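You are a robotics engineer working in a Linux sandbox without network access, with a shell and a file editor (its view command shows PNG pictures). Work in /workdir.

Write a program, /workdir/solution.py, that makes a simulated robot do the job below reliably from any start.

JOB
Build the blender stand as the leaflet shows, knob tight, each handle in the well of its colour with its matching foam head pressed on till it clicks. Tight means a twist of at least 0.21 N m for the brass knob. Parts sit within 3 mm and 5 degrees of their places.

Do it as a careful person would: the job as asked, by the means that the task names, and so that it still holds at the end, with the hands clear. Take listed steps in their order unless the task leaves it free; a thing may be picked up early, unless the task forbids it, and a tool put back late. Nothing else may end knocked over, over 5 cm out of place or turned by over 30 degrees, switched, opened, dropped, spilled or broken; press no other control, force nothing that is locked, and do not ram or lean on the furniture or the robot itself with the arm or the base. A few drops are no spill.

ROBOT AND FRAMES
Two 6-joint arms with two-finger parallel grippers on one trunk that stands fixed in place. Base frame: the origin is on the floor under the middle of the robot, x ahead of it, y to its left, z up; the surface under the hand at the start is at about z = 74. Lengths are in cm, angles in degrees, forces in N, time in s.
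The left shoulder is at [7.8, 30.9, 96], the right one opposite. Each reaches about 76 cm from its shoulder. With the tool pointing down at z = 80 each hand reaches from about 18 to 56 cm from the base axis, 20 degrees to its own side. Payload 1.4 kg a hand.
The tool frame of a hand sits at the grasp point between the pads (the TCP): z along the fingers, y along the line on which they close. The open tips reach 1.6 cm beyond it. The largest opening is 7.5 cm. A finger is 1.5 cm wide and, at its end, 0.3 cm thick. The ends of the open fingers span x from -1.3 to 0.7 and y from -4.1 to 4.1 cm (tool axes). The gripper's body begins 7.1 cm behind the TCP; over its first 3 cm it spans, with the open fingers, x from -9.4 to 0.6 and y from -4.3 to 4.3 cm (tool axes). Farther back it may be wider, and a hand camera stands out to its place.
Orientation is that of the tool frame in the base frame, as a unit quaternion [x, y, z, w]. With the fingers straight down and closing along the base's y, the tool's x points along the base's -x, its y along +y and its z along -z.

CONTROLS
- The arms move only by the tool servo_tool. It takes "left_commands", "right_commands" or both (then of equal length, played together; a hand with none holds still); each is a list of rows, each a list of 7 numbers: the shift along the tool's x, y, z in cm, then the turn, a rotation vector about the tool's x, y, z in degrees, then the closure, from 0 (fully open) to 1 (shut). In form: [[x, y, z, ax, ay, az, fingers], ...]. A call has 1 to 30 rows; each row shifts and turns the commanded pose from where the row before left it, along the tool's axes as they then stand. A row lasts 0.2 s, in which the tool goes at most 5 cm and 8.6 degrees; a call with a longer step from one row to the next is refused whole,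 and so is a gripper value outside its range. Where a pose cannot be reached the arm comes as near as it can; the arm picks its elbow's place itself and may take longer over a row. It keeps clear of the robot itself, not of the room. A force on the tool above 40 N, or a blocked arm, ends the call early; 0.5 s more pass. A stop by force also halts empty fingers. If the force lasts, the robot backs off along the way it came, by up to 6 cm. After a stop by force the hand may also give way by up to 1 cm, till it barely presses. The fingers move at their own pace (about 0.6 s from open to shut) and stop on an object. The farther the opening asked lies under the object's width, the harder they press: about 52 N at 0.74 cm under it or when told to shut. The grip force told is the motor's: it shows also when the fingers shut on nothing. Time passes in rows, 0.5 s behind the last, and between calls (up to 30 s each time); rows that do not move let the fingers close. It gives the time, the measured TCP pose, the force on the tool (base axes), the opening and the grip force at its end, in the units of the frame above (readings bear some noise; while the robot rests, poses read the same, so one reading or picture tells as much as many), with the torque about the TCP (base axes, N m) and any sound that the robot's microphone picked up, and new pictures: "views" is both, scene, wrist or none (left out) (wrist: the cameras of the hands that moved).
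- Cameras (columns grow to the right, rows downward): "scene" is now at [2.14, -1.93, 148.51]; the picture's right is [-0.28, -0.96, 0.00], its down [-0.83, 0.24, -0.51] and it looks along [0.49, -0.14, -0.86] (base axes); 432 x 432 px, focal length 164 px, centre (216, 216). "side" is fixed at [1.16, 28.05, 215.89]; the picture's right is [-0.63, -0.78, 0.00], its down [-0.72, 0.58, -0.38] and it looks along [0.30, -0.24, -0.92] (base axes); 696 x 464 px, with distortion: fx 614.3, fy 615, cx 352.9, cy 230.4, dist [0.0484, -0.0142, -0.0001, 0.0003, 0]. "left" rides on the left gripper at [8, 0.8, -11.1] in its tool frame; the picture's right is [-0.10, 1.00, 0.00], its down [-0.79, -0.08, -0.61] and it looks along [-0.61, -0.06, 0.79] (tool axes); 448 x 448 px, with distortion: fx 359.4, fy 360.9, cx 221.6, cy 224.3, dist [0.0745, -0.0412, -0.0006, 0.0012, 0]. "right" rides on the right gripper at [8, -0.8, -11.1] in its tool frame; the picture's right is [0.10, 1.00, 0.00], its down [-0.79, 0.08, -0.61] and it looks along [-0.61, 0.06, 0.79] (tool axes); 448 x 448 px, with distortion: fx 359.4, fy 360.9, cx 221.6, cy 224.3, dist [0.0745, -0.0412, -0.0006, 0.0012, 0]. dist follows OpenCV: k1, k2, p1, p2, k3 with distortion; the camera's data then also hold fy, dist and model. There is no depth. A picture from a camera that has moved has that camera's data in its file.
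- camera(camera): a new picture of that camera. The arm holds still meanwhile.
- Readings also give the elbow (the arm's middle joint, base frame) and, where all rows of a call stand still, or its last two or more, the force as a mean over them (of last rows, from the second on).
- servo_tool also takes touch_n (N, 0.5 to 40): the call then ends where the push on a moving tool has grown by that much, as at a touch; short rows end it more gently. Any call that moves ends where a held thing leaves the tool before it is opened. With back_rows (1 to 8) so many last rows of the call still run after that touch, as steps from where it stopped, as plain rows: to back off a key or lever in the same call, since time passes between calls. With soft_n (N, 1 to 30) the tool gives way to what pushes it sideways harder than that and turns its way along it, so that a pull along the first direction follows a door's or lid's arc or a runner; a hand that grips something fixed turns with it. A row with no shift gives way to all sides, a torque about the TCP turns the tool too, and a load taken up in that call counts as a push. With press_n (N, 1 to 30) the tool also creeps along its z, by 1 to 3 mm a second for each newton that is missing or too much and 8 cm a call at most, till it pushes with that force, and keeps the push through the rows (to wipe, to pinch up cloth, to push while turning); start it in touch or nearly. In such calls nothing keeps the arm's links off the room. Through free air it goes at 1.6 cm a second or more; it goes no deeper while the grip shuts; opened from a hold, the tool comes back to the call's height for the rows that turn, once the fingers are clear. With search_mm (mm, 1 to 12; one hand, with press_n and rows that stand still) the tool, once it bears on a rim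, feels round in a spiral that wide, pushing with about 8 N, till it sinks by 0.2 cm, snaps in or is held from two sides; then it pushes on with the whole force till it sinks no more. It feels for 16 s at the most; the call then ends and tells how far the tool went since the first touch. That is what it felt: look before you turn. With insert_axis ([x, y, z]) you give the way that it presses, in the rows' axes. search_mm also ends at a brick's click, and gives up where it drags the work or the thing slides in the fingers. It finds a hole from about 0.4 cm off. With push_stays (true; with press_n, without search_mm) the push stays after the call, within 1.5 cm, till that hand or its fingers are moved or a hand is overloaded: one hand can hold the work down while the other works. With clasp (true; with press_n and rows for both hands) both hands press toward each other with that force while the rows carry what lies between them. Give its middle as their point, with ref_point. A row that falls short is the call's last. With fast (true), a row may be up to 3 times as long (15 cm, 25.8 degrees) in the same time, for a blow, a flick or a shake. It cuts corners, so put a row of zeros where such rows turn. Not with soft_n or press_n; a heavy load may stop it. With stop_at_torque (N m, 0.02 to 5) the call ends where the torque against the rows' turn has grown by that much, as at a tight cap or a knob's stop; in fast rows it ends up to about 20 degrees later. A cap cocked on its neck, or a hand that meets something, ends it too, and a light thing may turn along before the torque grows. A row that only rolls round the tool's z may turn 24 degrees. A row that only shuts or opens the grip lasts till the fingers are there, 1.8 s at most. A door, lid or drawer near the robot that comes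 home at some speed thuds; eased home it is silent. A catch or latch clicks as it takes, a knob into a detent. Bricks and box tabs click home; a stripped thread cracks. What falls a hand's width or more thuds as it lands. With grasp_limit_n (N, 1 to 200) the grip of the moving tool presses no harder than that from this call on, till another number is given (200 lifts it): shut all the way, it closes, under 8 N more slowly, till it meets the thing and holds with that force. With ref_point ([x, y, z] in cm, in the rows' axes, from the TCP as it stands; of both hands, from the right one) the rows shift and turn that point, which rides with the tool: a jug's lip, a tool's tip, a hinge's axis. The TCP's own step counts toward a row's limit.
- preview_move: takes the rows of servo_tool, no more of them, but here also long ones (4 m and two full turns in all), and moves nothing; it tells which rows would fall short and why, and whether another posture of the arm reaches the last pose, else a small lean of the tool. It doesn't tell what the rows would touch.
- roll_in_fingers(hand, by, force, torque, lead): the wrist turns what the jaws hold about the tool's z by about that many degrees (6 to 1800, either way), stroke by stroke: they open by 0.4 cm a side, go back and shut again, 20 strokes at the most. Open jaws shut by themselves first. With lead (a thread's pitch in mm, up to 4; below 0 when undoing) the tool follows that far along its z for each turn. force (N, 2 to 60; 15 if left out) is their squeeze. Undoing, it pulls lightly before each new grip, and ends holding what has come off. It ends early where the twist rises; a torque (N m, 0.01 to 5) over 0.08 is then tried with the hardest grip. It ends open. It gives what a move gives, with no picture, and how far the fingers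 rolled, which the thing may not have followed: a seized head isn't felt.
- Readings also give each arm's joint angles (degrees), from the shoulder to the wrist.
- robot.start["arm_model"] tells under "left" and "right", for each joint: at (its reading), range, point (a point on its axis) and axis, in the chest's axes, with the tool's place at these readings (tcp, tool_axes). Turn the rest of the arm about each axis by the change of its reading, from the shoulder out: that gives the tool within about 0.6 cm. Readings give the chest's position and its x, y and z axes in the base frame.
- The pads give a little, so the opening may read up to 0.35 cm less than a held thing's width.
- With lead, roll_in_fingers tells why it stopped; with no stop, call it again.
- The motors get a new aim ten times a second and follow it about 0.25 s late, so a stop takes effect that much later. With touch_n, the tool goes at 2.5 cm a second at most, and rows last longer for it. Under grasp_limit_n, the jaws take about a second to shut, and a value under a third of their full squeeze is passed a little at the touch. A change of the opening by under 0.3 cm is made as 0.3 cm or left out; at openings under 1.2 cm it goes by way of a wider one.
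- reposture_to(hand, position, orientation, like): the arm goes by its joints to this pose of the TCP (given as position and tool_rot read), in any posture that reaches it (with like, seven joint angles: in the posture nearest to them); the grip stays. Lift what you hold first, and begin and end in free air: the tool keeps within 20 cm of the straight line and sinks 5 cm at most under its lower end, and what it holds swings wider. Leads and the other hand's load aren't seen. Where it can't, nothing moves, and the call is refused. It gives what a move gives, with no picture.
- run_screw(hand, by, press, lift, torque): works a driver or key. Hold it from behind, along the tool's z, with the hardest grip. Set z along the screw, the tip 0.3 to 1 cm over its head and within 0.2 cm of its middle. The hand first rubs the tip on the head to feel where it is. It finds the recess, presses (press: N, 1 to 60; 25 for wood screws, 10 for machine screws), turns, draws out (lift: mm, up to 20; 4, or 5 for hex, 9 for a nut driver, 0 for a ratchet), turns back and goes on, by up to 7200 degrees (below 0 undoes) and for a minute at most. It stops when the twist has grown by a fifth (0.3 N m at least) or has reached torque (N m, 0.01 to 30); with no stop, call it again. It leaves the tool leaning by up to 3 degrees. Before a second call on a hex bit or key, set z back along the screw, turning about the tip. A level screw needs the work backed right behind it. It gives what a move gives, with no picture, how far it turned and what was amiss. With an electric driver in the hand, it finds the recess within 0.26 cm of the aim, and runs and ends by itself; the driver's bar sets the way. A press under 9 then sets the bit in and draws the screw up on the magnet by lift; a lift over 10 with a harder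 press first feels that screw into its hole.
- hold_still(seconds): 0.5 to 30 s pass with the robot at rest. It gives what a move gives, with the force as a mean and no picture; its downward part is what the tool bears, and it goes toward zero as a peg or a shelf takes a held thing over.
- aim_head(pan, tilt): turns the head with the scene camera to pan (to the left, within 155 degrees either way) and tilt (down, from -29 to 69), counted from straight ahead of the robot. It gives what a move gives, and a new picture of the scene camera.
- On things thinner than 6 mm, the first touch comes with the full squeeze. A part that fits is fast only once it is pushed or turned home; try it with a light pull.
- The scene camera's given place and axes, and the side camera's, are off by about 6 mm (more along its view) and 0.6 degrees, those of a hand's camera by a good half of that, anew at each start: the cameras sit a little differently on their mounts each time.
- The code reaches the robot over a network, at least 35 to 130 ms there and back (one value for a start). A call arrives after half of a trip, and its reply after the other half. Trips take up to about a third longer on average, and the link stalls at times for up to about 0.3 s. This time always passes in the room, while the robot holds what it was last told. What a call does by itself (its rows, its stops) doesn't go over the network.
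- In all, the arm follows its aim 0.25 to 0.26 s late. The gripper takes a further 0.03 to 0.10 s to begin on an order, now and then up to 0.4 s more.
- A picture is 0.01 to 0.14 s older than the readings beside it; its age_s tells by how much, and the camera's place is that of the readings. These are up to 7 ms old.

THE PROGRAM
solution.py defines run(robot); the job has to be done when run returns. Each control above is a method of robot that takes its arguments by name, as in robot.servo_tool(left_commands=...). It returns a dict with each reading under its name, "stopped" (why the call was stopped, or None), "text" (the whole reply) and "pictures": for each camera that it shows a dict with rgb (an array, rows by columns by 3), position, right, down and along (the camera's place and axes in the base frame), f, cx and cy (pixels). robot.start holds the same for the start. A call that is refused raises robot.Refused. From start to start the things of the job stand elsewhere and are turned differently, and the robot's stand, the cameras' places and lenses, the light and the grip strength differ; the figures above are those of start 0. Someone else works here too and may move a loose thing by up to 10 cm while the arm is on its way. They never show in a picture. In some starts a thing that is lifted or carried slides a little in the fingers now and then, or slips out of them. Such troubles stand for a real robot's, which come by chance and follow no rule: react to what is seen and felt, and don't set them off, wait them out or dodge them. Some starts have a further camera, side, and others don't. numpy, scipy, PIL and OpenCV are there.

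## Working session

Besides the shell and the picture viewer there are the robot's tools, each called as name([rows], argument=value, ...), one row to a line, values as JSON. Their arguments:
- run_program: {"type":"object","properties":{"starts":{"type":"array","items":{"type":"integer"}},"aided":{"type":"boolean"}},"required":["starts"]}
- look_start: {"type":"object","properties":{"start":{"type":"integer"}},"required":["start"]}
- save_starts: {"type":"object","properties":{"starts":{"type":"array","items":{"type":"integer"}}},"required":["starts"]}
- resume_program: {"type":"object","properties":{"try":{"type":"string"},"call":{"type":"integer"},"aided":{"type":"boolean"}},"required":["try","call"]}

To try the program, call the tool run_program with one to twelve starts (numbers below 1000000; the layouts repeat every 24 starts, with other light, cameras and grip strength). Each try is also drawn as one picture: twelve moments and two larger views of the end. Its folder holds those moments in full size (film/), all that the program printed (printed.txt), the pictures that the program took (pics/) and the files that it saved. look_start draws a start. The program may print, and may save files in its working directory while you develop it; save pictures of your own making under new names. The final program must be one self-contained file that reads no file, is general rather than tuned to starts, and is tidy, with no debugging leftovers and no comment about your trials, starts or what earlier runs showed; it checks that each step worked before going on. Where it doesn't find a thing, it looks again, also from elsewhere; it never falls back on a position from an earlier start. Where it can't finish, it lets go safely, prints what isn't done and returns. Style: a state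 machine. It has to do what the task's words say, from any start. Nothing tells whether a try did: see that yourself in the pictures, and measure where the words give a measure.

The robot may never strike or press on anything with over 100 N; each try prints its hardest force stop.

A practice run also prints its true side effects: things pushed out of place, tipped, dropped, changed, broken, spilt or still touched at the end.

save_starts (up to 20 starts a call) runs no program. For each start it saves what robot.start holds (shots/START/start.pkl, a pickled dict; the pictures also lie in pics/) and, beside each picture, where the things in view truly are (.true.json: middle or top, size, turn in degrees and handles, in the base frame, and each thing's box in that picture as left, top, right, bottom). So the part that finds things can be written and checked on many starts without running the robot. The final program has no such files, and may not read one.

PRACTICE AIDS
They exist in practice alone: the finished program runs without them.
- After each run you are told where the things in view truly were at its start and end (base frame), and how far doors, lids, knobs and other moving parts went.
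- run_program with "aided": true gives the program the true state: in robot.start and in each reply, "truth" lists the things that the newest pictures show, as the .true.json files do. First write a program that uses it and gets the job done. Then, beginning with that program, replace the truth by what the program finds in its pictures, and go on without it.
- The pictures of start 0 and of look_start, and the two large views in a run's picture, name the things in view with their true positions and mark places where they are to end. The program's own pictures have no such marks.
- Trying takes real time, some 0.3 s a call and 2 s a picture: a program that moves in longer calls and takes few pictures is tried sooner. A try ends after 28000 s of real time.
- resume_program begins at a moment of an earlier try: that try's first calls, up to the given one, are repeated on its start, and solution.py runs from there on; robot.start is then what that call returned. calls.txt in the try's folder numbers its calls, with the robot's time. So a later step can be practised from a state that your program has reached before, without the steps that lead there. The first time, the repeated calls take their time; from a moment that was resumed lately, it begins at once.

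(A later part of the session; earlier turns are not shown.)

```bash
cd /workdir && cat src/e_parts.py src/f_bench.py
```

```text
# ---------------------------------------------------------------------------------------------- the parts

STEPS = ("spacer", "disc", "sleeve", "knob", "handle", "head")
WELL_RING, WELL_DEPTH, POST_TOP, STUD_TOP, COLLAR_TOP, PIN_TOP = 6.2, 0.45, 9.85, 10.95, 7.8, 8.45


def well(colour):
    return about(Z, 45 * COLOURS.index(colour)) @ X * WELL_RING


def petal(colour):
    """The edge of a well's coloured field, where it is clear of the plate's rim."""
    edge = math.degrees(math.asin(0.3 / 1.74))
    inner, outer = np.linspace(90 + edge, 270 - edge, 8), np.array([-90 - edge, -78, -56, 56, 78, 90 + edge])
    outward = about(Z, np.r_[inner, outer, 90 + edge, -90 - edge]) @ X
    points = (np.r_[[WELL_RING] * 8, [7.94] * 6, 7.07, 7.07][:, None] * X
              + np.r_[[1.2] * 8, [1.5] * 6, 1.35, 1.35][:, None] * outward)
    spin = about(Z, heading(well(colour)))
    return Curve(points @ spin.T, outward @ spin.T, Z, colour, 0.9)


def bore(height, facing):
    """The mouth of a square bore."""
    outward = np.repeat(ring(-1.0, 0.0, 4), 6, 0)
    along = np.tile(np.linspace(-0.38, 0.38, 6), 4)[:, None] * np.cross(Z, outward)
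    return Curve(height * Z - 0.52 * outward + along, outward, facing * Z, "bright", 0.9)


def handle_shape(colour):
    return Shape([lathed([(0.55, 0), (0.68, 0.15), (0.68, 5.5)], colour),
                  lathed([(0.68, 5.5), (1.26, 6.3), (1.26, 7.68), (1.16, COLLAR_TOP)], colour),
                  lathed([(0.36, COLLAR_TOP), (0.36, PIN_TOP - 0.33), (0.27, PIN_TOP - 0.12), (0.08, PIN_TOP)], "trim", 12)],
                 sheen=0.35)


def head_shape(colour):
    dome = [(1.4, 0.5), (1.4, 0.95), (1.31, 1.35), (1.1, 1.73), (0.78, 2.04), (0.38, 2.24), (0.01, 2.3)]
    return Shape([lathed(dome, colour, 24), lathed([(1.44, 0), (1.44, 0.55)], "trim")],
                 [circle(1.43, 0.55, colour, 48), circle(1.38, 0, colour, 32, facing=-1),
                  circle(0.42, 0, "bright", 16, hole=True, facing=-1)])


PLATE = Shape([lathed([(9.5, -1.8), (9.5, 0)])],
              [petal(c) for c in COLOURS] + [circle(0.75, 0, c, 10, well(c), hole=True) for c in COLOURS]
              + [circle(9.5, 0, "bright", 80)])
FIELDS = {c: Shape([Piece(np.vstack([petal(c).points, petal(c).points - 0.1 * Z, unit(well(c)) * 9.5]))]) for c in COLOURS}
POST = Shape([Piece([(x * half, y * half, z) for half, z in ((0.5, 0), (0.5, POST_TOP - 0.35), (0.35, POST_TOP))
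                     for x in (-1, 1) for y in (-1, 1)], "white"),
              lathed([(0.25, POST_TOP), (0.25, STUD_TOP)], "white", 12)])
SPACER = Shape([lathed([(1.4, 0), (1.4, 3.4)], "wood")], [bore(3.4, 1), bore(0, -1)])
SLEEVE = Shape([lathed([(1.1, 0), (1.1, 4.0)], "white")], [bore(4.0, 1), bore(0, -1)])
KNOB = Shape([lathed([(1.48, 0.4), (1.48, 1.55), (1.2, 2.0)], "shining brass"), lathed([(1.0, 0), (1.0, 0.4)])],
             [circle(1.2, 2.0, "shining brass", 48, contrast=0)], sheen=0.5)
DISC = Shape([lathed([(7.5, 0), (7.5, 0.6)], "wood", 72), lathed([(1.6, 0.6), (1.6, 2.4)], "wood")],
             [bore(2.4, 1)] + [circle(0.75, 0.6, "bright", 14, well(c), hole=True) for c in COLOURS])


def petals_seen(view, plate):
    """The camera's pose mended so that the coloured fields near the plate's rough pose fall on the plate."""
    spots, pixels = [], []
    for colour in COLOURS:
        spot = apply(plate, unit(well(colour)) * 7.65)
        guess = view.project(spot)
        size = np.linalg.norm(view.project(spot + view.pose[:3, 0]) - guess)
        _, _, stats, middles = cv2.connectedComponentsWithStats((view.mask(colour) > 127).astype(np.uint8))
        misses = np.linalg.norm(middles[1:] - guess, axis=1) + 1e3 * (stats[1:, 4] < size ** 2)
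        if len(misses) and misses.min() < 2 * size:
            spots.append(unit(well(colour)) * 7.65)
            pixels.append(middles[1 + misses.argmin()])
    if len(spots) < 4:
        return plate

    def misses(step):
        return np.r_[(view.project(apply(nudged(plate, step), spots)) - pixels).ravel() / 2, step / [2, 2, 2, 4, 4, 6]]

    return nudged(plate, least_squares(misses, np.zeros(6), loss="cauchy").x)


class Part:
    """A loose part, round about its z axis.

    Its profile runs from the middle of its foot to that of its top: radius, height, and whether the stretch up to
    there is of its material. It is taken at the height grip, and may be set down by lean from upright. Its seat is
    given in the plate's frame; from entry above that it may touch its mates, the things it goes onto.
    """

    def __init__(self, name, material, shape, profile, grip, lean, seat, entry, mates, square=False):
        self.name, self.material, self.shape, self.profile = name, material, shape, np.array(profile, float)
        self.grip, self.lean, self.seat, self.entry, self.mates, self.square = grip, lean, seat, entry, mates, square
        self.kind = name.split()[-1]
        self.step = STEPS.index(self.kind)
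        self.radius, self.height = self.profile[:, :2].max(0)
        self.width = 2 * self.radius_at(grip)
        self.pose, self.last_seen, self.keyed = None, None, not square
        self.seated = self.fast = False  # seen in its seat; screwed or snapped on, so that it must not be lifted
        stations = []
        for low, high in zip(self.profile, self.profile[1:]):
            side = (high - low)[:2]
            count = math.ceil(np.linalg.norm(side) / max(1.3, self.radius / 2))
            for share in (np.arange(count) + 0.5) / count:
                r, z = low[:2] + side * share
                stations.append((r, z, *unit([side[1], -side[0]]), r * np.linalg.norm(side) / count, high[2]))
        self.stations = np.array(stations)

    @property
    def middle(self):
        return apply(self.pose, self.height / 2 * Z)

    @property
    def outline(self):
        """Its shape without what depends on its spin."""
        return Shape(self.shape.pieces) if self.square else self.shape

    @property
    def known_shape(self):
        return self.shape if self.keyed else self.outline

    @property
    def reversible(self):
        return self.name in ("spacer", "sleeve")

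    def lose(self):
        """It is no longer where it was."""
        if self.pose is not None:
            self.pose, self.last_seen = None, self.middle

    def fills(self, gap):
        """Whether fingers that are shut to a gap may be holding it."""
        return self.width - (1.5 if self.kind == "head" else 0.8) < gap < self.width + 0.4

    def radius_at(self, height):
        return np.interp(height, self.profile[1:-1, 1], self.profile[1:-1, 0])

    def depth(self, axes):
        """How far its lowest point lies under the middle of its foot when its axis points that way."""
        rise = np.asarray(axes)[..., 2:]
        return (self.profile[:, 0] * np.sqrt(np.maximum(1 - rise ** 2, 0)) - self.profile[:, 1] * rise).max(-1)

    def stances(self):
        """Its pose, and the same end for end if that makes no odds."""
        return [self.pose] + [self.pose @ pose(self.height * Z, about(X, 180))] * self.reversible

    def drop(self, dip):
        """How far above its seat the post's tip stops a hand whose fingers dip so much (their z in the base frame)."""
        above = STUD_TOP + 0.5 - self.seat[2] - self.grip - (PAD_TO_RAIL / np.maximum(-dip, 0.1))
        return np.maximum(above, 0) * self.square

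    def balls(self, place):
        """Balls (x, y, z, radius) that cover it."""
        if self.name == "disc":
            balls = np.insert(np.vstack([ring(6.5, 0.3, 24), ring(4, 0.3, 12), [[0, 0, 1]]]), 3, 1.2, axis=1)
        else:
            heights = np.linspace(0.7, self.height - 0.7, math.ceil(self.height))
            balls = np.c_[heights[:, None] * Z, self.radius_at(heights)]
        return np.c_[apply(place, balls[:, :3]), balls[:, 3]]


def tube(radius, height):
    return [(0, 0, 0), (0.58, 0, 0), (radius, 0, 1), (radius, height, 1), (0.58, height, 1), (0, height, 0)]


def all_parts():
    """The loose parts, in the leaflet's order."""
    disc = [(0, 0, 1), (7.5, 0, 1), (7.5, 0.6, 1), (1.6, 0.601, 1), (1.6, 2.4, 1), (0, 2.4, 1)]
    knob = [(0, 0, 1), (1.48, 0, 1), (1.48, 1.95, 1), (0, 1.95, 1)]
    handle = [(0, 0, 1), (0.68, 0, 1), (0.68, 5.5, 1), (1.25, 6.3, 1), (1.25, 7.8, 1), (0.4, 7.8, 1), (0, PIN_TOP, 0)]
    head = [(0, 0, 0), (0.45, 0, 0), (1.44, 0, 1), (1.42, 0.55, 0), (1.38, 1.1, 1), (1.1, 1.73, 1), (0.55, 2.18, 1), (0, 2.3, 1)]
    parts = [Part("spacer", "wood", SPACER, tube(1.4, 3.4), 2.3, 15, 0 * Z, STUD_TOP, ("post",), True),
             Part("disc", "wood", DISC, disc, 1.85, 0, 3.4 * Z, STUD_TOP - 3.4, ("post",), True),
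             Part("sleeve", "white", SLEEVE, tube(1.1, 4.0), 2.6, 10, 5.8 * Z, STUD_TOP - 5.8, ("post",), True),
             Part("knob", "brass", KNOB, knob, 1.1, 25, 9.8 * Z, STUD_TOP - 9.8, ("post", "sleeve"))]
    parts += [Part(f"{c} handle", c, handle_shape(c), handle, 6.9, 0, well(c) - WELL_DEPTH * Z, 4 + WELL_DEPTH, ())
              for c in COLOURS]
    parts += [Part(f"{c} head", c, head_shape(c), head, 0.9, 25, well(c) + (COLLAR_TOP - WELL_DEPTH) * Z,
                   PIN_TOP - COLLAR_TOP, (f"{c} handle",)) for c in COLOURS]
    return {part.name: part for part in parts}


# ---------------------------------------------------------------------------------------------- the bench

MAP_LOW, MAP_HIGH, MAP_STEP = np.array([-30.0, -56.0]), np.array([30.0, 56.0]), 0.4
RACK_TOP, CLOTH_TOP, UNKNOWN_TOP = 77.0, 79.0, 86.0
RACK_HALF = np.array([1.6, 10.3])
RACK = Shape([block((*-RACK_HALF, MAT_TOP - RACK_TOP), (*RACK_HALF, 0))])
BAR_FRONT, BAR_TOP = 16.5, 85.5  # the robot's own front bar
BAR = Shape([block((0, -45, TABLE_TOP), (BAR_FRONT, 45, BAR_TOP))])


def layers(views, points, kind):
    """A mask at some points as each picture has it, and whether that picture shows them."""
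    pixels = [view.project(points) for view in views]
    return (np.array([sample(view.mask(kind), p) for view, p in zip(views, pixels)]),
            np.array([sample(view.free, p) > 0.99 for view, p in zip(views, pixels)]))


def agreed(views, points, kind):
    values, shown = layers(views, points, kind)
    return (values * shown).sum(0) / (shown.sum(0) + 0.2)


class Bench:
    """What stands on the table. Its maps lie in the frame in which the plate was first seen."""

    def __init__(self, plate):
        self.frame, self.plate, self.parts = plate, plate, all_parts()
        self.mat = np.array([[-22.0, -34.0], [12.0, 34.0]])
        self.leaflet = plate @ pose([13, 0, TABLE_TOP - PLATE_TOP], about(Y, 28))
        self.clutter, self.racks = [(UNKNOWN_TOP, np.zeros(self.level(0).shape[:2]))], []

    def seat(self, part):
        return self.plate @ pose(part.seat)

    def move_stand(self, plate):
        """The plate has slid on the mat, with all that is on it."""
        for part in self.parts.values():
            if part.pose is not None and self.over_seat(part, part.pose):
                part.pose = plate @ inverse(self.plate) @ part.pose
        self.plate = plate

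    def level(self, height):
        return apply(self.frame, level_grid(MAP_LOW, MAP_HIGH, height - self.frame[2, 3], MAP_STEP))

    def local(self, points):
        return apply(inverse(self.frame), points)

    def within_mat(self, points):
        """How far inside the mat's edge points lie."""
        p = self.local(points)[..., :2]
        return np.minimum(p - self.mat[0], self.mat[1] - p).min(-1)

    def floor(self, points, reach=0.0):
        """The height of what is under some points, or within a reach of them: the stand, the mat or the table."""
        out = np.linalg.norm(np.asarray(points)[..., :2] - self.plate[:2, 3], axis=-1) - reach
        return np.select([(out < 7.5) & self.parts["disc"].seated, out < 9.5, self.within_mat(points) > -reach],
                         [DISC_TOP, PLATE_TOP, MAT_TOP], TABLE_TOP)

    def over_seat(self, part, place):
        """Whether a part at a pose stands in or on its seat, though maybe not all the way down."""
        miss = apply(inverse(self.seat(part)), apply(place, part.height / 2 * Z))
        return np.hypot(*miss[:2]) < 0.7 and slope_of(place) < 15 and miss[2] > 0

    def find_mat(self, views):
        light = ramp(agreed(views, self.level(MAT_TOP), "bright"), 0.3, 0.55)
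        middle = np.rint(-MAP_LOW / MAP_STEP).astype(int)
        self.mat = np.zeros((2, 2))
        for axis, band in enumerate((light[:, middle[1] - 65:middle[1] + 65].T, light[middle[0] - 40:middle[0] + 25])):
            rise = np.convolve(np.median(band, 0), [1, 1, 0, -1, -1], "same")[3:-3]
            places = MAP_LOW[axis] + MAP_STEP * (np.arange(len(rise)) + 3)
            self.mat[:, axis] = places[(rise * (places < -10.5)).argmin()], places[(rise * (places > 10.5)).argmax()]

    def find_leaflet(self, views):
        """The leaning sheet behind the mat is the plane on which the pictures agree about its drawings."""
        across, up = np.meshgrid(np.arange(-36, 36, 0.4), np.arange(1, 17, 0.4))
        sheet = np.stack([0 * up, across, up], -1)

        def place(x):
            return self.frame @ pose([x[0], 0, TABLE_TOP - self.frame[2, 3]], about(Z, x[2]) @ about(Y, x[1]))

        def discord(x):
            values, shown = layers(views, apply(place(x), sheet[:, 50:-50]), "drawing")
            mean = (values * shown).sum(0) / np.maximum(shown.sum(0), 1)
            return ((values - mean) ** 2 * shown).sum() / max((values ** 2 * shown).sum(), 1e-6)

        x = min(([self.mat[1, 0] + gap, 28, yaw] for gap in range(1, 12) for yaw in (-8, 0, 8)), key=discord)
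        x = minimize(discord, x, method="Nelder-Mead",
                     options={"initial_simplex": x + np.r_[np.zeros((1, 3)), np.diag([0.6, 3, 3])], "xatol": 0.1}).x
        drawn = (agreed(views, apply(place(x), sheet), "drawing") > 0.4).sum(0)
        spread = np.cumsum(drawn) / max(drawn.sum(), 1)
        ends = across[0, np.searchsorted(spread, [0.03, 0.97]).clip(0, len(spread) - 1)]
        self.leaflet = place(x) @ pose(ends.mean() * Y)

    def find_racks(self, views):
        """The two racks are the bars of wood that stand out most from the mat."""
        points, self.racks = self.level(RACK_TOP), []
        wood = agreed(views, points - 0.2 * Z, "wood") * agreed(views, points - 0.2 * Z, "bright")
        fill = (cv2.blur(wood, (51, 7)) - cv2.blur(wood, (51, 21))) * (self.within_mat(points) > 2)
        while len(self.racks) < 2 and fill.max() > 0.08:
            row, column = np.unravel_index(fill.argmax(), fill.shape)
            self.racks.append((RACK, pose(points[row, column], self.frame[:3, :3])))
            log("rack", self.local(points[row, column]), fill.max())  # dev
            fill[max(row - 9, 0):row + 10] = 0

    def find_cloth(self, views):
        """The cloth is a wide patch of colour beside the mat that belongs to no part."""
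        points = self.level(76.5)
        taken = (agreed(views, points, "drawing") > 0.6) & (self.within_mat(points) < 0)
        taken &= (self.local(points)[..., 0] > self.mat[0, 0]) & (self.to_leaflet(points) > 1)
        for x, y, radius, _ in self.columns():
            taken &= np.hypot(points[..., 0] - x, points[..., 1] - y) > radius + 0.8
        taken = cv2.morphologyEx(taken.astype(np.uint8), cv2.MORPH_CLOSE, np.ones((3, 3), np.uint8))
        taken = cv2.morphologyEx(taken, cv2.MORPH_OPEN, np.ones((13, 13), np.uint8))
        self.clutter = [(CLOTH_TOP, cv2.distanceTransform(1 - taken, cv2.DIST_L2, 5) * MAP_STEP - 0.4)]

    def oddness(self, view):
        """How much each pixel is colourless, and yet unlike the mat or the table that should be seen there."""
        pixels = np.indices(view.size[::-1] // 4)[::-1].reshape(2, -1).T * 4 + 1.5
        inward = self.within_mat(view.on_level(pixels, MAT_TOP)).reshape(view.size[::-1] // 4)
        inward = cv2.resize(inward, view.free.shape[::-1])
        _, saturation, raw = view.hsv()
        value = cv2.morphologyEx(raw, cv2.MORPH_CLOSE, np.ones((3, 3), np.uint8))
        odd = np.zeros_like(value)
        for region in (inward > 0.4, inward < -0.8):
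            region = region & (view.free > 0)
            if region.any():
                usual = cv2.medianBlur(np.where(region, value, np.median(value[region])).clip(1, 255).astype(np.uint8), 51)
                odd += region * ramp(abs(np.log((value + 50) / (usual + 50.0))), 0.05, 0.25)
        return as_bytes(odd * ramp(saturation * raw, 35, 20))

    def to_leaflet(self, points):
        p = apply(inverse(self.leaflet), points)
        outside = np.stack([-p[..., 0], abs(p[..., 1]) - 22, p[..., 2] - 31], -1)
        return np.linalg.norm(np.maximum(outside, 0), axis=-1) + np.minimum(outside.max(-1), 0)

    def allow_for(self, part):
        """A part may lean on the leaflet, but can't lie within it."""
        self.leaflet = self.leaflet @ pose(np.clip(part.width / 2 - self.to_leaflet(part.middle), 0, 2) * X)

    def columns(self, skip=()):
        """Upright columns (x, y, radius, top) that cover the stand and the parts."""
        x, y, z = self.plate[:3, 3]
        out = [(x, y, 9.5, z)] + [(x, y, 0.7, z + 9.9), (x, y, 0.3, z + 11)] * ("post" not in skip)
        for part in self.parts.values():
            if part.pose is None or part.name in skip:
                continue
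            slope = math.sqrt(max(1 - part.pose[2, 2] ** 2, 0))
            if part.name == "disc":
                rings = [(7.5, 0.6), (1.6, 2.4)]
            elif slope * part.height < 0.7:
                rings = [(part.radius, part.height if part.pose[2, 2] > 0 else 0)]
            else:
                rings = [(part.radius_at(h), h) for h in np.linspace(0.4, part.height - 0.6, math.ceil(part.height))]
            for radius, height in rings:
                x, y, z = apply(part.pose, height * Z)
                out.append((x, y, radius, z + radius * slope))
        return np.array(out)

    def clearance(self, centres, radii, skip=(), floor=True):
        """For each set of balls the least room they have from everything on the table, seen from above."""
        room = self.to_leaflet(centres)
        if floor:
            height = centres[..., 2] - np.where(self.within_mat(centres) > -0.5, MAT_TOP, TABLE_TOP)
            room = np.minimum(room, height + np.maximum(radii / 2, 0.5))
        cells = np.clip((self.local(centres)[..., :2] - MAP_LOW) / MAP_STEP + 0.5, 0, (MAP_HIGH - MAP_LOW) / MAP_STEP - 1)
        things = [(field[cells[..., 0].astype(int), cells[..., 1].astype(int)], top) for top, field in self.clutter]
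        things += [(from_edge(*np.moveaxis(abs(apply(inverse(place), centres)[..., :2]) - RACK_HALF, -1, 0)), RACK_TOP)
                   for _, place in self.racks]
        low, high = centres.reshape(-1, 3).min(0) - 7, centres.reshape(-1, 3).max(0) + 7
        things += [(np.hypot(centres[..., 0] - x, centres[..., 1] - y) - radius, top)
                   for x, y, radius, top in self.columns(skip)
                   if top > low[2] and low[0] - radius < x < high[0] + radius and low[1] - radius < y < high[1] + radius]
        for aside, top in things:
            room = np.minimum(room, from_edge(aside, centres[..., 2] - top))
        return (room - radii).min(-1)

    def hiders(self, skip=()):
        return [(POST, self.plate)] * ("post" not in skip) + [(PLATE, self.plate), (BAR, pose())] + self.racks + [
            (part.shape, part.pose) for part in self.parts.values() if part.pose is not None and part.name not in skip]
```

```bash
cd /workdir && cat src/c_fit.py src/d_hand.py src/b_view.py
```

```text
# ---------------------------------------------------------------------------------------------- shapes and fitting

Curve = namedtuple("Curve", "points outward facing kind contrast")
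Fit = namedtuple("Fit", "pose share count spread")


class Piece:
    """A convex solid of one material."""

    def __init__(self, corners, kind=None):
        self.corners, self.kind = np.asarray(corners, float), kind
        self.planes = np.unique(ConvexHull(self.corners).equations.round(4), axis=0)
        self.middle = self.corners.mean(0)
        self.radius = np.linalg.norm(self.corners - self.middle, axis=1).max()

    def distance(self, points):
        """About how far points lie outside it; never more than they do."""
        return (points @ self.planes[:, :3].T + self.planes[:, 3]).max(-1)

    def crossed(self, eye, points, grow=0.0):
        """Whether the lines from the eye to the points pass through it."""
        out = np.zeros(len(points), bool)
        near = np.linalg.norm(np.cross(unit(points - eye), self.middle - eye), axis=1) < self.radius + 2 * abs(grow)
        if near.any():
            start = self.planes[:, :3] @ eye + self.planes[:, 3] - grow
            slope = (points[near] - eye) @ self.planes[:, :3].T
            share = -start / np.where(abs(slope) < 1e-9, 1e-9, slope)
            out[near] = np.where(slope < 0, share, 0).max(1) < np.minimum(np.where(slope >= 0, share, 1).min(1), 1)
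        return out


def ring(radius, height, count=32, centre=(0, 0)):
    angles = np.arange(count) * 2 * np.pi / count
    return np.c_[centre[0] + radius * np.cos(angles), centre[1] + radius * np.sin(angles), np.full(count, height)]


def lathed(profile, kind=None, count=32):
    return Piece(np.vstack([ring(radius, height, count) for radius, height in profile]), kind)


def block(low, high, kind=None):
    return Piece([[x, y, z] for x in (low[0], high[0]) for y in (low[1], high[1]) for z in (low[2], high[2])], kind)


def circle(radius, height, kind, count, centre=(0, 0), hole=False, contrast=0.9, facing=1):
    outward = ring(-1.0 if hole else 1.0, 0.0, count)
    return Curve(ring(radius, height, count, centre), outward, facing * Z, kind, contrast)


class Shape:
    """A thing in its own frame, z up from its foot: convex pieces, and edges that lie on its flat faces."""

    def __init__(self, pieces=(), curves=(), sheen=0.0):
        self.pieces, self.curves, self.sheen = list(pieces), list(curves), sheen

    def __add__(self, other):
        return Shape(self.pieces + other.pieces, self.curves + other.curves)

    def placed(self, place):
        rotation = place[:3, :3]
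        return Shape([Piece(apply(place, piece.corners), piece.kind) for piece in self.pieces],
                     [curve._replace(points=apply(place, curve.points), outward=curve.outward @ rotation.T,
                                     facing=rotation @ curve.facing) for curve in self.curves])

    def hides(self, place, eye, points, grow):
        back = inverse(place)
        eye, points = apply(back, eye), apply(back, points)
        return np.any([piece.crossed(eye, points, grow) for piece in self.pieces] + [np.zeros(len(points), bool)], 0)

    def outlines(self, view, place):
        """For each piece its outline in a picture: the corners on it and their pixels."""
        for piece in self.pieces:
            pixels = view.project(apply(place, piece.corners))
            order = cv2.convexHull(pixels.astype(np.float32), returnPoints=False)[:, 0]
            yield piece, piece.corners[order], pixels[order]

    def marks(self, view, place, hiders=(), gap=4.0):
        """Points on the edges that a picture should show: place, outward direction, material and contrast."""
        eye = apply(inverse(place), view.eye)
        groups = []
        for piece, corners, pixels in self.outlines(view, place):
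            sides = np.roll(pixels, -1, 0) - pixels
            ends = np.cumsum(np.linalg.norm(sides, axis=1))
            if piece.kind is None or ends[-1] < 4 * gap:
                continue
            spots = np.linspace(0, ends[-1], min(int(ends[-1] / gap), 120), endpoint=False) + 0.01
            i = np.searchsorted(ends, spots)
            share = 1 - (ends[i] - spots) / np.linalg.norm(sides[i], axis=1)
            along = (np.roll(corners, -1, 0) - corners)[i]
            points = corners[i] + along * share[:, None]
            outward = unit(np.cross(along, points - eye))
            outward *= np.sign(((points - piece.middle) * outward).sum(1))[:, None]
            beyond = eye + (points + 0.06 * outward - eye) * 2
            keep = np.ones(len(points), bool)
            for other in self.pieces:
                if other is not piece:
                    keep &= ~other.crossed(eye, beyond if other.kind == piece.kind else points, -0.01)
            groups.append((points[keep], outward[keep], piece.kind, 0.0 if piece.kind in ("white", "trim") else 0.9))
        for curve in self.curves:
            sight = unit(eye - curve.points)
            keep = (sight @ curve.facing > 0.15) & ~self.hides(pose(), eye, curve.points + 0.03 * curve.facing, 0)
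            outward = unit(np.cross(np.cross(curve.facing, curve.outward), sight))
            outward *= np.sign((outward * curve.outward).sum(1))[:, None]
            groups.append((curve.points[keep], outward[keep], curve.kind, curve.contrast))
        for points, outward, kind, contrast in groups:
            world = apply(place, points)
            keep = view.shows(view.project(world))
            for shape, where in hiders:
                keep[keep] = ~shape.hides(where, view.eye, world[keep], 0.12)
            if keep.any():
                yield points[keep], outward[keep], kind, contrast


def find_edges(view, pixels, normals, kind, contrast, span, sheen=0.0):
    """Along each normal, the offset of the likeliest edge of a material, and whether there is one.

    A glossy flank mirrors what is round it, so its own colour may begin as many pixels within as sheen says.
    """
    steps = np.arange(-span - 2.5, span + 2.6, 0.5)
    line = pixels[:, None] + normals[:, None] * steps[:, None]
    colour = view.colours(line)
    likeness = sample(view.mask(kind), line)
    change = np.linalg.norm(colour[:, 4:] + colour[:, 3:-1] - colour[:, 1:-3] - colour[:, :-4], axis=2) / 2
    before, strength, after = change[:, 1:-3], change[:, 2:-2], change[:, 3:-1]
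    inside, outside, offsets = likeness[:, :-8], likeness[:, 8:], steps[4:-4]
    for share in (0.25, 0.5, 0.75, 1.0) if sheen else ():
        deeper = sample(view.mask(kind), line[:, :-8] - normals[:, None] * share * sheen)
        inside = np.maximum(inside, deeper * (1 - 0.3 * share))
    match = ramp(inside - outside, 0, 0.1) if kind == "bright" else inside * (1 - contrast * outside)
    match = np.maximum(match, 0.3 * (sheen > 0))
    score = (np.sqrt(np.minimum(strength, 60)) * match * (strength >= before) * (strength >= after)
             * np.exp(-0.5 * (offsets / span) ** 2))
    at = np.arange(len(pixels)), score.argmax(1)
    bend = np.minimum(before[at] - 2 * strength[at] + after[at], -1e-6)
    offset = offsets[at[1]] + np.clip(0.25 * (before[at] - after[at]) / bend, -0.3, 0.3)
    return offset, (score[at] > 0) & (match[at] > 0.25) & (strength[at] > 7)


def fit(sights, shape, start, pivot, sigma, spans=(7, 4, 2.5, 2), slack=0.05):
    """Moves a shape from its start pose till its edges lie on those in the pictures.

    Each sight is a view with the things that may hide the shape in it; each picture may be off by slack pixels.
    The shape shifts and turns along the pivot's axes, and sigma says how far it is expected to. The result tells
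    what share of its edges was found, and the covariance of the step. White trim counts only in narrow searches.
    """
    sigma, local = np.r_[sigma, np.repeat(np.ones(len(sights)) * slack, 2)], inverse(pivot) @ start
    x = np.zeros(len(sigma))
    for span in spans:
        place, found, expected = nudged(pivot, x) @ local, [], 0
        for k, (view, hiders) in enumerate(sights):
            groups = [(np.zeros((0, 3)), np.zeros((0, 2)), np.zeros((0, 2)))]
            for points, outward, kind, contrast in shape.marks(view, place, hiders):
                if kind == "trim" and span > 3:
                    continue
                pixels = view.project(apply(place, points))
                normals = unit(view.project(apply(place, points + 0.01 * outward)) - pixels)
                pixels = pixels + x[6 + 2 * k:8 + 2 * k]
                sheen = shape.sheen * view.focal[0] / np.linalg.norm(place[:3, 3] - view.eye)
                offset, ok = find_edges(view, pixels, normals, kind, contrast, span, sheen)
                expected += len(points)
                groups.append((points[ok], normals[ok], (pixels + normals * offset[:, None])[ok]))
            found.append((view, *map(np.vstack, zip(*groups))))
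        if sum(len(points) for _, points, _, _ in found) < 6:
            return Fit(start, 0.0, 0, np.diag(sigma[:6] ** 2))

        def misses(x):
            moved = nudged(pivot, x) @ local
            return np.concatenate([((view.project(apply(moved, points)) + shift - edges) * normals).sum(1)
                                   for (view, points, normals, edges), shift in zip(found, x[6:].reshape(-1, 2))])

        for scale in (0.6, 0.4, 0.25, 0.2):
            error = misses(x)
            slope = np.array([(misses(x + 1e-3 * e) - error) / 1e-3 for e in np.eye(len(x))]).T
            weight = 1.5 / (1 + (error / (scale * span + 0.1)) ** 2)
            info = slope.T @ (slope * weight[:, None]) + np.diag(sigma ** -2)
            x = x - np.linalg.solve(info, slope.T @ (weight * error) + x / sigma ** 2)
        error = misses(x)
    count = int((abs(error) < 1.1).sum())
    return Fit(nudged(pivot, x) @ local, count / expected, count, np.linalg.inv(info)[:6, :6])


def refit(sights, shape, start, pivot, sigma, slack=0.05):
    """The better of a narrow and a wide search."""
    fits = [fit(sights, shape, start, pivot, sigma, spans, slack) for spans in ((6, 3, 2), (15, 9, 5, 3, 2))]
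    return max(fits, key=lambda found: found.count)


# ---------------------------------------------------------------------------------------------- the hand

OPEN = 7.5
PAD, FINGERTIP = 1.1 * Z, 1.6 * Z  # parts are held by the first of these points
PAD_TO_RAIL = 6.7
FINGER_SECTIONS = ((1.6, -0.55, 0.3), (-1.05, -2.9, 1.0), (-3.2, -4.9, 1.9), (-4.7, -9.8, 3.0), (-6.0, -9.8, 3.0))
FINGERS = {side: Shape([Piece([(x, side * y, z) for z, heel, thick in sections for x in (heel, 0.65) for y in (0, thick)])
                        for sections in (FINGER_SECTIONS[:3], FINGER_SECTIONS[2:])]) for side in (1, -1)}
RAIL = Shape([block((-9.4, -4.5, -8.0), (0.65, 4.5, -5.6))])
BACK_OF_HAND = Shape([block((-7.4, -3, -20), (-1.4, 3, -8)), block((-1.4, -1, -12.3), (7.5, 1, -11.1)),
                      block((7, -2, -13.3), (10.1, 2, -10.3))])
FINGER_BALLS = np.array([(x, y, z, r) for z, y, r, xs in (
    (1.4, 0.2, 0.25, (-0.4, 0.45)), (0.3, 0.35, 0.38, (-1.4, -0.5, 0.3)), (-1.0, 0.55, 0.55, (-2.4, -1.2, 0.1)),
    (-2.6, 0.95, 0.9, (-3.7, -2.0, -0.3)), (-4.8, 1.5, 1.35, (-8.6, -6.6, -4.6, -2.6, -0.6))) for x in xs])
HAND_BALLS = np.array([(x, y, -7.0, 1.3) for x in (-8.4, -5.8, -3.2, -0.6) for y in (-3.3, -1.1, 1.1, 3.3)]
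                      + [(-4.4, 0, z, 3.1) for z in (-11, -14.5, -18)] + [(x, 0, -11.7, 1.2) for x in (0, 2, 4, 6)]
                      + [(8.55, y, -11.8, 2.2) for y in (-0.85, 0.85)])


def hand_shapes(tool, gap, whole=True):
    """The shapes of a hand with their poses; its own camera sees only the front part."""
    fingers = [(shape, tool @ pose(side * gap / 2 * Y)) for side, shape in FINGERS.items()]
    return fingers + [(RAIL, tool)] + [(BACK_OF_HAND, tool)] * whole


def hand_balls(gap):
    """Balls (x, y, z, radius) that fill the hand, in its tool frame."""
    finger = FINGER_BALLS + [0, gap / 2, 0, 0]
    return np.vstack([finger, finger * [1, -1, 1, 1], HAND_BALLS])


# ---------------------------------------------------------------------------------------------- pictures

COLOURS = ("teal", "blue", "purple", "pink", "red", "orange", "yellow", "green")  # the wells, counter-clockwise
MATERIALS = {  # hue, its spread, least and most saturation
    "teal": (181, 22, 0.35, 2), "blue": (224, 18, 0.35, 2), "purple": (271, 22, 0.3, 2), "pink": (333, 17, 0.2, 2),
    "red": (361, 11, 0.35, 2), "orange": (23, 10, 0.55, 2), "yellow": (49, 10, 0.5, 2), "green": (118, 26, 0.3, 2),
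    "wood": (34, 11, 0.16, 0.56), "brass": (40, 8, 0.47, 2), "shining brass": (40, 12, 0.25, 2)}


def ramp(value, low, high):
    return np.clip((value - low) / (high - low), 0, 1)


class View:
    """A picture with its camera. The pose has the picture's right, its down and the line of sight as axes."""

    def __init__(self, picture, gain=(1, 1, 1)):
        self.rgb, self.gain = np.asarray(picture["rgb"], np.uint8), np.asarray(gain, np.float32)
        self.size = np.array(self.rgb.shape[1::-1])
        axes = np.array([picture["right"], picture["down"], picture["along"]], float).T
        self.pose = pose(picture["position"], nearest_rotation(axes))
        self.focal = np.array([picture["f"], picture.get("fy", picture["f"])], float)
        self.centre = np.array([picture["cx"], picture["cy"]], float)
        self.dist = np.array(picture.get("dist", np.zeros(5)), float)
        self.masks, self.hands, self.free = {}, [], np.full(self.rgb.shape[:2], 255, np.uint8)

    @property
    def eye(self):
        return self.pose[:3, 3]

    def project(self, points):
        p = (np.asarray(points, float) - self.eye) @ self.pose[:3, :3]
        x, y = np.moveaxis(np.clip(p[..., :2] / np.maximum(p[..., 2:], 0.1), -1.6, 1.6), -1, 0)
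        k1, k2, p1, p2, k3 = self.dist
        r = np.minimum(x * x + y * y, 1.5)
        radial = 1 + r * (k1 + r * (k2 + r * k3))
        bent = np.stack([x * radial + 2 * p1 * x * y + p2 * (r + 2 * x * x),
                         y * radial + p1 * (r + 2 * y * y) + 2 * p2 * x * y], -1)
        return bent * self.focal + self.centre

    def rays(self, pixels):
        flat = ((np.asarray(pixels, float) - self.centre) / self.focal).reshape(-1, 1, 2)
        straight = cv2.undistortPoints(flat, np.eye(3), self.dist).reshape(-1, 2)
        return unit(np.c_[straight, np.ones(len(straight))] @ self.pose[:3, :3].T)

    def on_level(self, pixels, height):
        rays = self.rays(pixels)
        return self.eye + rays * ((height - self.eye[2]) / np.minimum(rays[:, 2], -1e-3))[:, None]

    def shows(self, pixels, border=3):
        return ((pixels >= border) & (pixels <= self.size - 1 - border)).all(-1)

    def colours(self, pixels):
        return sample(self.rgb, pixels, cv2.INTER_CUBIC) * 255 * self.gain

    def hsv(self):
        return np.moveaxis(cv2.cvtColor(cv2.GaussianBlur(self.rgb * self.gain, (0, 0), 0.7), cv2.COLOR_RGB2HSV), -1, 0)

    def mask(self, kind):
        """How much each pixel looks like a material."""
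        if kind not in self.masks:
            self.masks[kind] = as_bytes(self.likeness(kind))
        return self.masks[kind]

    def likeness(self, kind):
        if kind == "bright":
            return self.rgb @ self.gain / (3 * 255)
        hue, saturation, value = self.hsv()
        if kind == "value":
            return value / 255
        if kind in ("white", "trim"):
            return np.maximum(ramp(saturation, 0.3, 0.18), ramp(value, 60, 40))
        if kind == "drawing":
            return cv2.GaussianBlur(ramp(saturation * value, 12, 40), (0, 0), 1.5)
        middle, width, least, most = MATERIALS[kind]
        vivid = np.maximum(ramp(saturation * value, 7, 17), ramp(saturation, 0.6, 0.8) * ramp(value, 4, 9))
        return (ramp(abs(wrap(hue - middle)), width + 3, width - 3) * ramp(saturation, least - 0.06, least + 0.06)
                * ramp(saturation, most + 0.06, most - 0.06) * vivid)

    def cover(self, shapes, border=4):
        """Notes which pixels are hidden by shapes in front of the camera."""
        free = np.full_like(self.free, 255)
        for shape, place in shapes:
            for piece, _, pixels in shape.outlines(self, place):
                if (apply(place, piece.middle) - self.eye) @ self.pose[:3, 2] > 2:
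                    cv2.fillConvexPoly(free, np.rint(pixels).astype(np.int32), 0)
        self.free = np.minimum(self.free, cv2.erode(free, np.ones((2 * border + 1,) * 2, np.uint8)))

    def without(self, shapes):
        """The same picture with some more shapes left out."""
        view = copy.copy(self)
        view.cover(shapes, 2)
        return view


def as_bytes(shares):
    return np.rint(255 * np.clip(shares, 0, 1)).astype(np.uint8)


def sample(image, pixels, smooth=cv2.INTER_LINEAR):
    """The values of an image of bytes at some pixels, from 0 to 1."""
    pixels = np.asarray(pixels, np.float32)
    grid = pixels.reshape(-1, pixels.shape[-2], 2)
    out = cv2.remap(image, grid[..., 0], grid[..., 1], smooth, borderMode=cv2.BORDER_CONSTANT)
    return out.reshape(pixels.shape[:-1] + image.shape[2:]) / np.float32(255)


def level_grid(low, high, height, step):
    x, y = np.meshgrid(np.arange(low[0], high[0], step), np.arange(low[1], high[1], step), indexing="ij")
    return np.stack([x, y, 0 * x + height], -1)


TABLE_TOP, MAT_TOP, PLATE_TOP, DISC_TOP = 74.0, 74.8, 76.6, 80.6


def spot_plate(view, low, high):
    """Rough pose of the base plate within a rectangle, from the ring of its colours, and how well they match."""
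    step, reach = 0.4, 20
    grid = level_grid(np.subtract(low, reach * step), np.add(high, reach * step), PLATE_TOP, step)
    pixels = view.project(grid)
    fields = [cv2.GaussianBlur(sample(view.mask(colour), pixels), (0, 0), 1.5) for colour in COLOURS]
    rows, columns = np.array(grid.shape[:2]) - 2 * reach
    best = (0.0, None)
    for yaw in np.arange(0, 360, 4.0):
        score = 0
        for k, field in enumerate(fields):
            i, j = np.rint(about(Z, yaw + 45 * k)[:2, 0] * 7.8 / step).astype(int) + reach
            score = score + field[i:i + rows, j:j + columns]
        i, j = np.unravel_index(score.argmax(), score.shape)
        if score[i, j] > best[0]:
            best = (float(score[i, j]), pose(grid[i + reach, j + reach], about(Z, yaw)))
    return best[1], best[0]
```

```bash
cd /workdir && cat src/h_arm.py
```

```text
# ---------------------------------------------------------------------------------------------- the arms

PLAY = np.array([0.04, 0.25, 0.1, 0.5, 0.42, 0.5])  # how far friction keeps each joint behind its aim
STIFFNESS = np.array([400, 400, 400, 20, 20, 20])  # N m per radian
LIGHT_GRIP, FULL_GRIP = 15, 200
LINK = 5.0  # the radius of the forearm and the wrist
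Load = namedtuple("Load", "part pose")  # a part in a hand, with its pose in the tool's frame


class Trouble(Exception):
    """A step did not work."""


class Stopped(Trouble):
    """The robot ended a move early."""


class Arm:
    """One arm: what it is told, what it reads, and what the calibration adds to its readings."""

    def __init__(self, hand, start):
        self.hand, self.kinematics = hand, Kinematics(hand, start["arm_model"][hand])
        self.offsets, self.sag, self.gain = np.zeros(6), np.zeros(6), np.ones(3)
        self.closure, self.load = 0.0, None
        self.claims = []  # joint angles that it is about to take, and that the other arm has to keep clear of
        self.note(start)
        self.forget_aim()
        self.told_mount = inverse(self.kinematics.forward(self.read)) @ View(start["pictures"][hand]).pose
        self.mount = self.told_mount

    def note(self, reply):
        def reading(name):
            return np.array(reply[f"{self.hand}_{name}"], float)

        self.read = self.kinematics.sharpened(self.kinematics.from_reading(reading("joint angles")), reading("position"),
                                              Rotation.from_quat(reading("tool_rot")).as_matrix())
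        self.posture, self.gap = reading("joint angles"), float(reading("finger_gap"))
        self.force = reading("mean force" if f"{self.hand}_mean force" in reply else "wrist_force")
        self.torque = reading("ft_torque")

    def forget_aim(self):
        """At the start and after a stop the robot aims at about where it is."""
        self.aim, self.wanted, self.lead, self.adrift = self.read, self.read, np.zeros(6), True

    def aims_for(self, angles):
        """What to aim at for the joints to come to some angles, one set after the other."""
        aims = []
        for wanted in angles - self.offsets + self.sag:
            self.lead, self.wanted = np.clip(self.lead + 2 * (wanted - self.wanted), -PLAY, PLAY), wanted
            aims.append(wanted + self.lead)
        return aims

    @property
    def angles(self):
        return self.read + self.offsets

    @property
    def tool(self):
        return self.kinematics.forward(self.angles)

    def outward(self, point):
        """The level direction from the shoulder to a point."""
        return unit((point - self.kinematics.root) * [1, 1, 0])

    def shapes(self, whole=True):
        return hand_shapes(self.tool, self.gap, whole)

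    def body(self, angles):
        """The middles and radii of balls that cover the hand, its load, and the arm up to its elbow."""
        tools, joints, _ = self.kinematics.chain(angles)
        elbow, bend, wrist = np.moveaxis(joints[..., 2:5, :], -2, 0)
        links = np.stack([elbow + (bend - elbow) * share for share in np.linspace(0, 1, 6)] + [wrist], -2)
        balls = self.balls()
        return np.concatenate([apply(tools, balls[:, :3]), links], -2), np.r_[balls[:, 3], [LINK] * 7]

    def own_room(self, angles, balls):
        """The room that balls in the tool's frame and the wrist have from the robot's front bar and the shoulder."""
        tools, joints, _ = self.kinematics.chain(angles)
        x, y, z = np.moveaxis(np.concatenate([apply(tools, balls[:, :3]), joints[..., 3:5, :]], -2), -1, 0)
        post = np.hypot(x - self.kinematics.root[0], y - self.kinematics.root[1])
        room = np.minimum(from_edge(x - BAR_FRONT, z - BAR_TOP), from_edge(post - 7, z - 100)) - np.r_[balls[:, 3], 2.2, 2.2]
        return np.minimum(room.min(-1), (angles[..., 1] + 45) / 3)

    def balls(self):
        """Balls that cover the hand and its load, in the tool's frame."""
        balls = hand_balls(self.gap)
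        return balls if self.load is None else np.vstack([balls, self.load.part.balls(self.load.pose)])

    def angles_for(self, goal, tip=PAD):
        return self.kinematics.nearest(goal[None], tip)[0][0]

    def line(self, start, goal):
        """Joint angles along a straight line of the tool, and their least margin."""
        step = step_to(start, goal)
        count = math.ceil(max(np.linalg.norm(step[:3]) / 1.5, np.linalg.norm(step[3:]) / 4, 1))
        shares = np.arange(count + 1)[:, None] / count
        angles, margins = self.kinematics.nearest(start @ pose(shares * step[:3], turn(shares * step[3:])), PAD)
        return angles, margins.min()

    def spread(self, knots, shift, angle):
        """Joint angles along a way through knots, so that the tool goes in even steps of at most that size."""
        shares = np.linspace(0, len(knots) - 1, 8 * len(knots) + 24)
        dense = np.transpose([np.interp(shares, np.arange(len(knots)), joint) for joint in np.transpose(knots)])
        tools = self.kinematics.forward(dense)
        steps = inverse(tools[:-1]) @ tools[1:]
        way = np.cumsum(np.r_[0, np.maximum(np.linalg.norm(steps[:, :3, 3], axis=1) / shift,
                                            np.linalg.norm(turn_of(steps[:, :3, :3]), axis=1) / angle) + 1e-9])
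        stops = np.linspace(0, way[-1], math.ceil(way[-1]) + 1)
        return np.transpose([np.interp(stops, way, joint) for joint in dense.T])

    def push(self, force, angles):
        """How far the aim has to lie beyond some joint angles for the pads to push straight down with a force."""
        levers = np.degrees(self.kinematics.slopes(angles, PAD)[1][2]) / 100
        return np.degrees(-force * levers / STIFFNESS)

    def learn(self, goal, tip, share):
        """Allows for a share of what the tool misses of a pose. The big joints make up for a wrist that sticks."""
        change = self.angles_for(goal, tip) - self.angles
        change[3:] -= np.clip(change[3:], -0.15, 0.15)
        tool, slopes = self.kinematics.slopes(self.angles + change, tip)
        change[:3] += np.linalg.solve(slopes[:3, :3], apply(goal, tip) - apply(tool, tip))
        self.sag = np.clip(self.sag + share * np.clip(change, -2, 2), -6, 6)


def rows_between(a, b):
    """Steps from one pose to another that are short enough for a row each."""
    step = step_to(a, b)
    count = math.ceil(max(np.linalg.norm(step[:3]) / 4.5, np.linalg.norm(step[3:]) / 8, 1))
    poses = [nudged(a, step * k / count) for k in range(count + 1)]
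    return [step_to(start, end) for start, end in zip(poses, poses[1:])]


class Rig:
    """The robot's two arms and their cameras."""

    def __init__(self, robot):
        self.robot, self.arms = robot, [Arm(hand, robot.start) for hand in HANDS]
        self.head = None  # the foam head that is being worked on, to which a snap or a pop belongs

    def other(self, arm):
        return self.arms[1 - self.arms.index(arm)]

    def call(self, **arguments):
        try:
            reply = self.robot.servo_tool(**arguments)
        except self.robot.Refused as refusal:
            raise Trouble(f"a move was refused ({refusal})") from refusal
        for arm in self.arms:
            arm.note(reply)
        snap, pop = reply["text"].rfind("snap"), reply["text"].rfind("pop")
        if self.head is not None and snap != pop:
            self.head.fast = snap > pop
        return reply

    def fix_aim(self, arm):
        """Rows are steps from the robot's aim, so it has to be known exactly: sets it to where the arm is."""
        tool = arm.kinematics.forward(arm.read)
        try:
            reply = self.robot.reposture_to(hand=arm.hand, position=tool[:3, 3].tolist(), like=arm.posture.tolist(),
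                                            orientation=Rotation.from_matrix(tool[:3, :3]).as_quat().tolist())
        except self.robot.Refused:
            log("  aim not fixed")  # dev
            return
        arm.aim, arm.adrift = arm.read, bool(reply["stopped"])
        arm.note(reply)

    def play(self, arm, aims, rest=2, **options):
        """Takes an arm's aim through some joint angles, a row for each, and rests there for some rows."""
        if arm.adrift:
            self.fix_aim(arm)
        poses = arm.kinematics.forward([arm.aim, *aims] + [aims[-1]] * rest)
        rows = [[*map(float, step), arm.closure] for a, b in zip(poses, poses[1:]) for step in rows_between(a, b)]
        for first in range(0, len(rows), 30):
            reply = self.call(**{f"{arm.hand}_commands": rows[first:first + 30]}, **options)
            if reply["stopped"]:
                arm.forget_aim()
                raise Stopped(f"the {arm.hand} arm was stopped ({reply['stopped']})")
            if "out of reach" in reply["text"]:
                arm.forget_aim()
                raise Trouble(f"the {arm.hand} arm fell short")
        arm.aim = aims[-1]

    def follow(self, arm, knots, pace=3.0, rest=2):
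        """Moves through free air along knots of joint angles, at so many cm a row."""
        self.play(arm, arm.aims_for(arm.spread([arm.angles, *knots], pace, min(2.3 * pace, 6.5))[1:]), rest)
        if rest > 1:
            arm.learn(arm.kinematics.forward(knots[-1]), PAD, 0.6)

    def straight(self, arm, goal, pace=1.5, rest=2):
        angles, margin = arm.line(arm.tool, goal)
        if margin < -2:
            raise Trouble(f"the {arm.hand} arm can't follow a straight line")
        self.follow(arm, angles[1:], pace, rest)

    def steer(self, arm, goal, tip=PAD, learn=0.3):
        """One short step to a pose. A share of what the tip misses of it is allowed for in the next."""
        aim, = arm.aims_for(arm.angles_for(goal, tip)[None])
        self.play(arm, arm.spread([arm.aim, aim], 0.6, 3)[1:])
        arm.learn(goal, tip, learn)

    def settle(self, arm, goal):
        """Steers in free air till the pads are at a pose."""
        for _ in range(5):
            if np.linalg.norm(apply(arm.tool, PAD) - apply(goal, PAD)) < 0.25:
                return
            self.steer(arm, goal, learn=0.5)
        raise Trouble(f"the {arm.hand} hand doesn't get where it should")

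    def grip(self, arm, opening, force=FULL_GRIP, rows=3):
        arm.closure = float(np.clip(1 - opening / OPEN, 0, 1))
        self.play(arm, [arm.aim], rows, grasp_limit_n=force)

    def pictures(self, *arms):
        rows = {f"{arm.hand}_commands": [[0, 0, 0, 0, 0, 0, arm.closure]] for arm in arms}
        pictures = self.call(views="wrist", **rows)["pictures"]
        return [pictures[arm.hand] for arm in arms]

    def look(self, *arms):
        """What some hands' cameras see now, with what the hands themselves hide."""
        views = []
        for arm, picture in zip(arms, self.pictures(*arms)):
            views.append(View(picture, arm.gain))
            views[-1].pose = arm.tool @ arm.mount
        for arm, view in zip(arms, views):
            view.hands = arm.shapes(False) + self.other(arm).shapes()
            view.cover(view.hands)
        return views


# ---------------------------------------------------------------------------------------------- calibration

Shot = namedtuple("Shot", "arm read gap picture")


def sight_plate(shot, rough):
    """The camera's pose as seen from the plate in one picture and the weights of its six errors, or None."""
    view = View(shot.picture)
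    plate, score = spot_plate(view, rough[:2, 3] - 7, rough[:2, 3] + 7)
    if score < 3.5:
        return None
    plate = petals_seen(view, plate)
    hand = hand_shapes(shot.arm.kinematics.forward(shot.read), shot.gap, False)
    found = fit([(view, [(POST, plate)] + hand)], PLATE, plate, plate, [2, 2, 2, 5, 5, 5])
    if found.share < 0.6 or found.count < 120:
        return None
    seen, lever = inverse(found.pose) @ view.pose, np.eye(6)
    lever[:3, 3:] = np.radians(np.cross(np.eye(3), seen[:3, 3]))
    spread = found.spread + lever @ np.diag(np.repeat([0.05, 0.12], 3) ** 2) @ lever.T
    return seen, np.linalg.inv(np.linalg.cholesky(spread))


def calibrate(arms, sightings, rough):
    """Sets the joints' offsets and the cameras' mounts so that all sightings agree on the plate's pose; gives that."""
    start = np.r_[rough[:3, 3], heading(rough[:3, 0]), np.zeros(24)]
    sigma = np.r_[5, 5, 0.05, 10, np.tile([2] * 6 + [0.25] * 3 + [0.3] * 3, 2)]

    def misses(x):
        back, errors, out = inverse(pose(x[:3], about(Z, x[3]))), x[4:].reshape(2, 2, 6), [(x - start) / sigma]
        for shot, seen, weights in sightings:
            offsets, slip = errors[arms.index(shot.arm)]
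            camera = shot.arm.kinematics.forward(shot.read + offsets) @ nudged(shot.arm.told_mount, slip)
            out.append(weights @ step_to(pose(), back @ camera @ inverse(seen)))
        return np.concatenate(out)

    x = least_squares(misses, least_squares(misses, start).x, loss="soft_l1", f_scale=2.5).x
    plate = pose(x[:3], about(Z, x[3]))
    for arm, (offsets, slip) in zip(arms, x[4:].reshape(2, 2, 6)):
        arm.offsets, arm.mount = offsets, nudged(arm.told_mount, slip)
        views = [view_of(shot) for shot, _, _ in sightings if shot.arm is arm]
        whites = [view.colours(pixels)[sample(view.free, pixels) > 0.99]
                  for view in views for pixels in [view.project(apply(plate, ring(3.5, 0, 24)))]]
        arm.gain = arm.gain * 200 / np.median(np.vstack(whites), 0)
    return plate


def view_of(shot):
    view, tool = View(shot.picture, shot.arm.gain), shot.arm.kinematics.forward(shot.read + shot.arm.offsets)
    view.pose, view.hands = tool @ shot.arm.mount, hand_shapes(tool, shot.gap, False)
    view.cover(view.hands)
    return view
```

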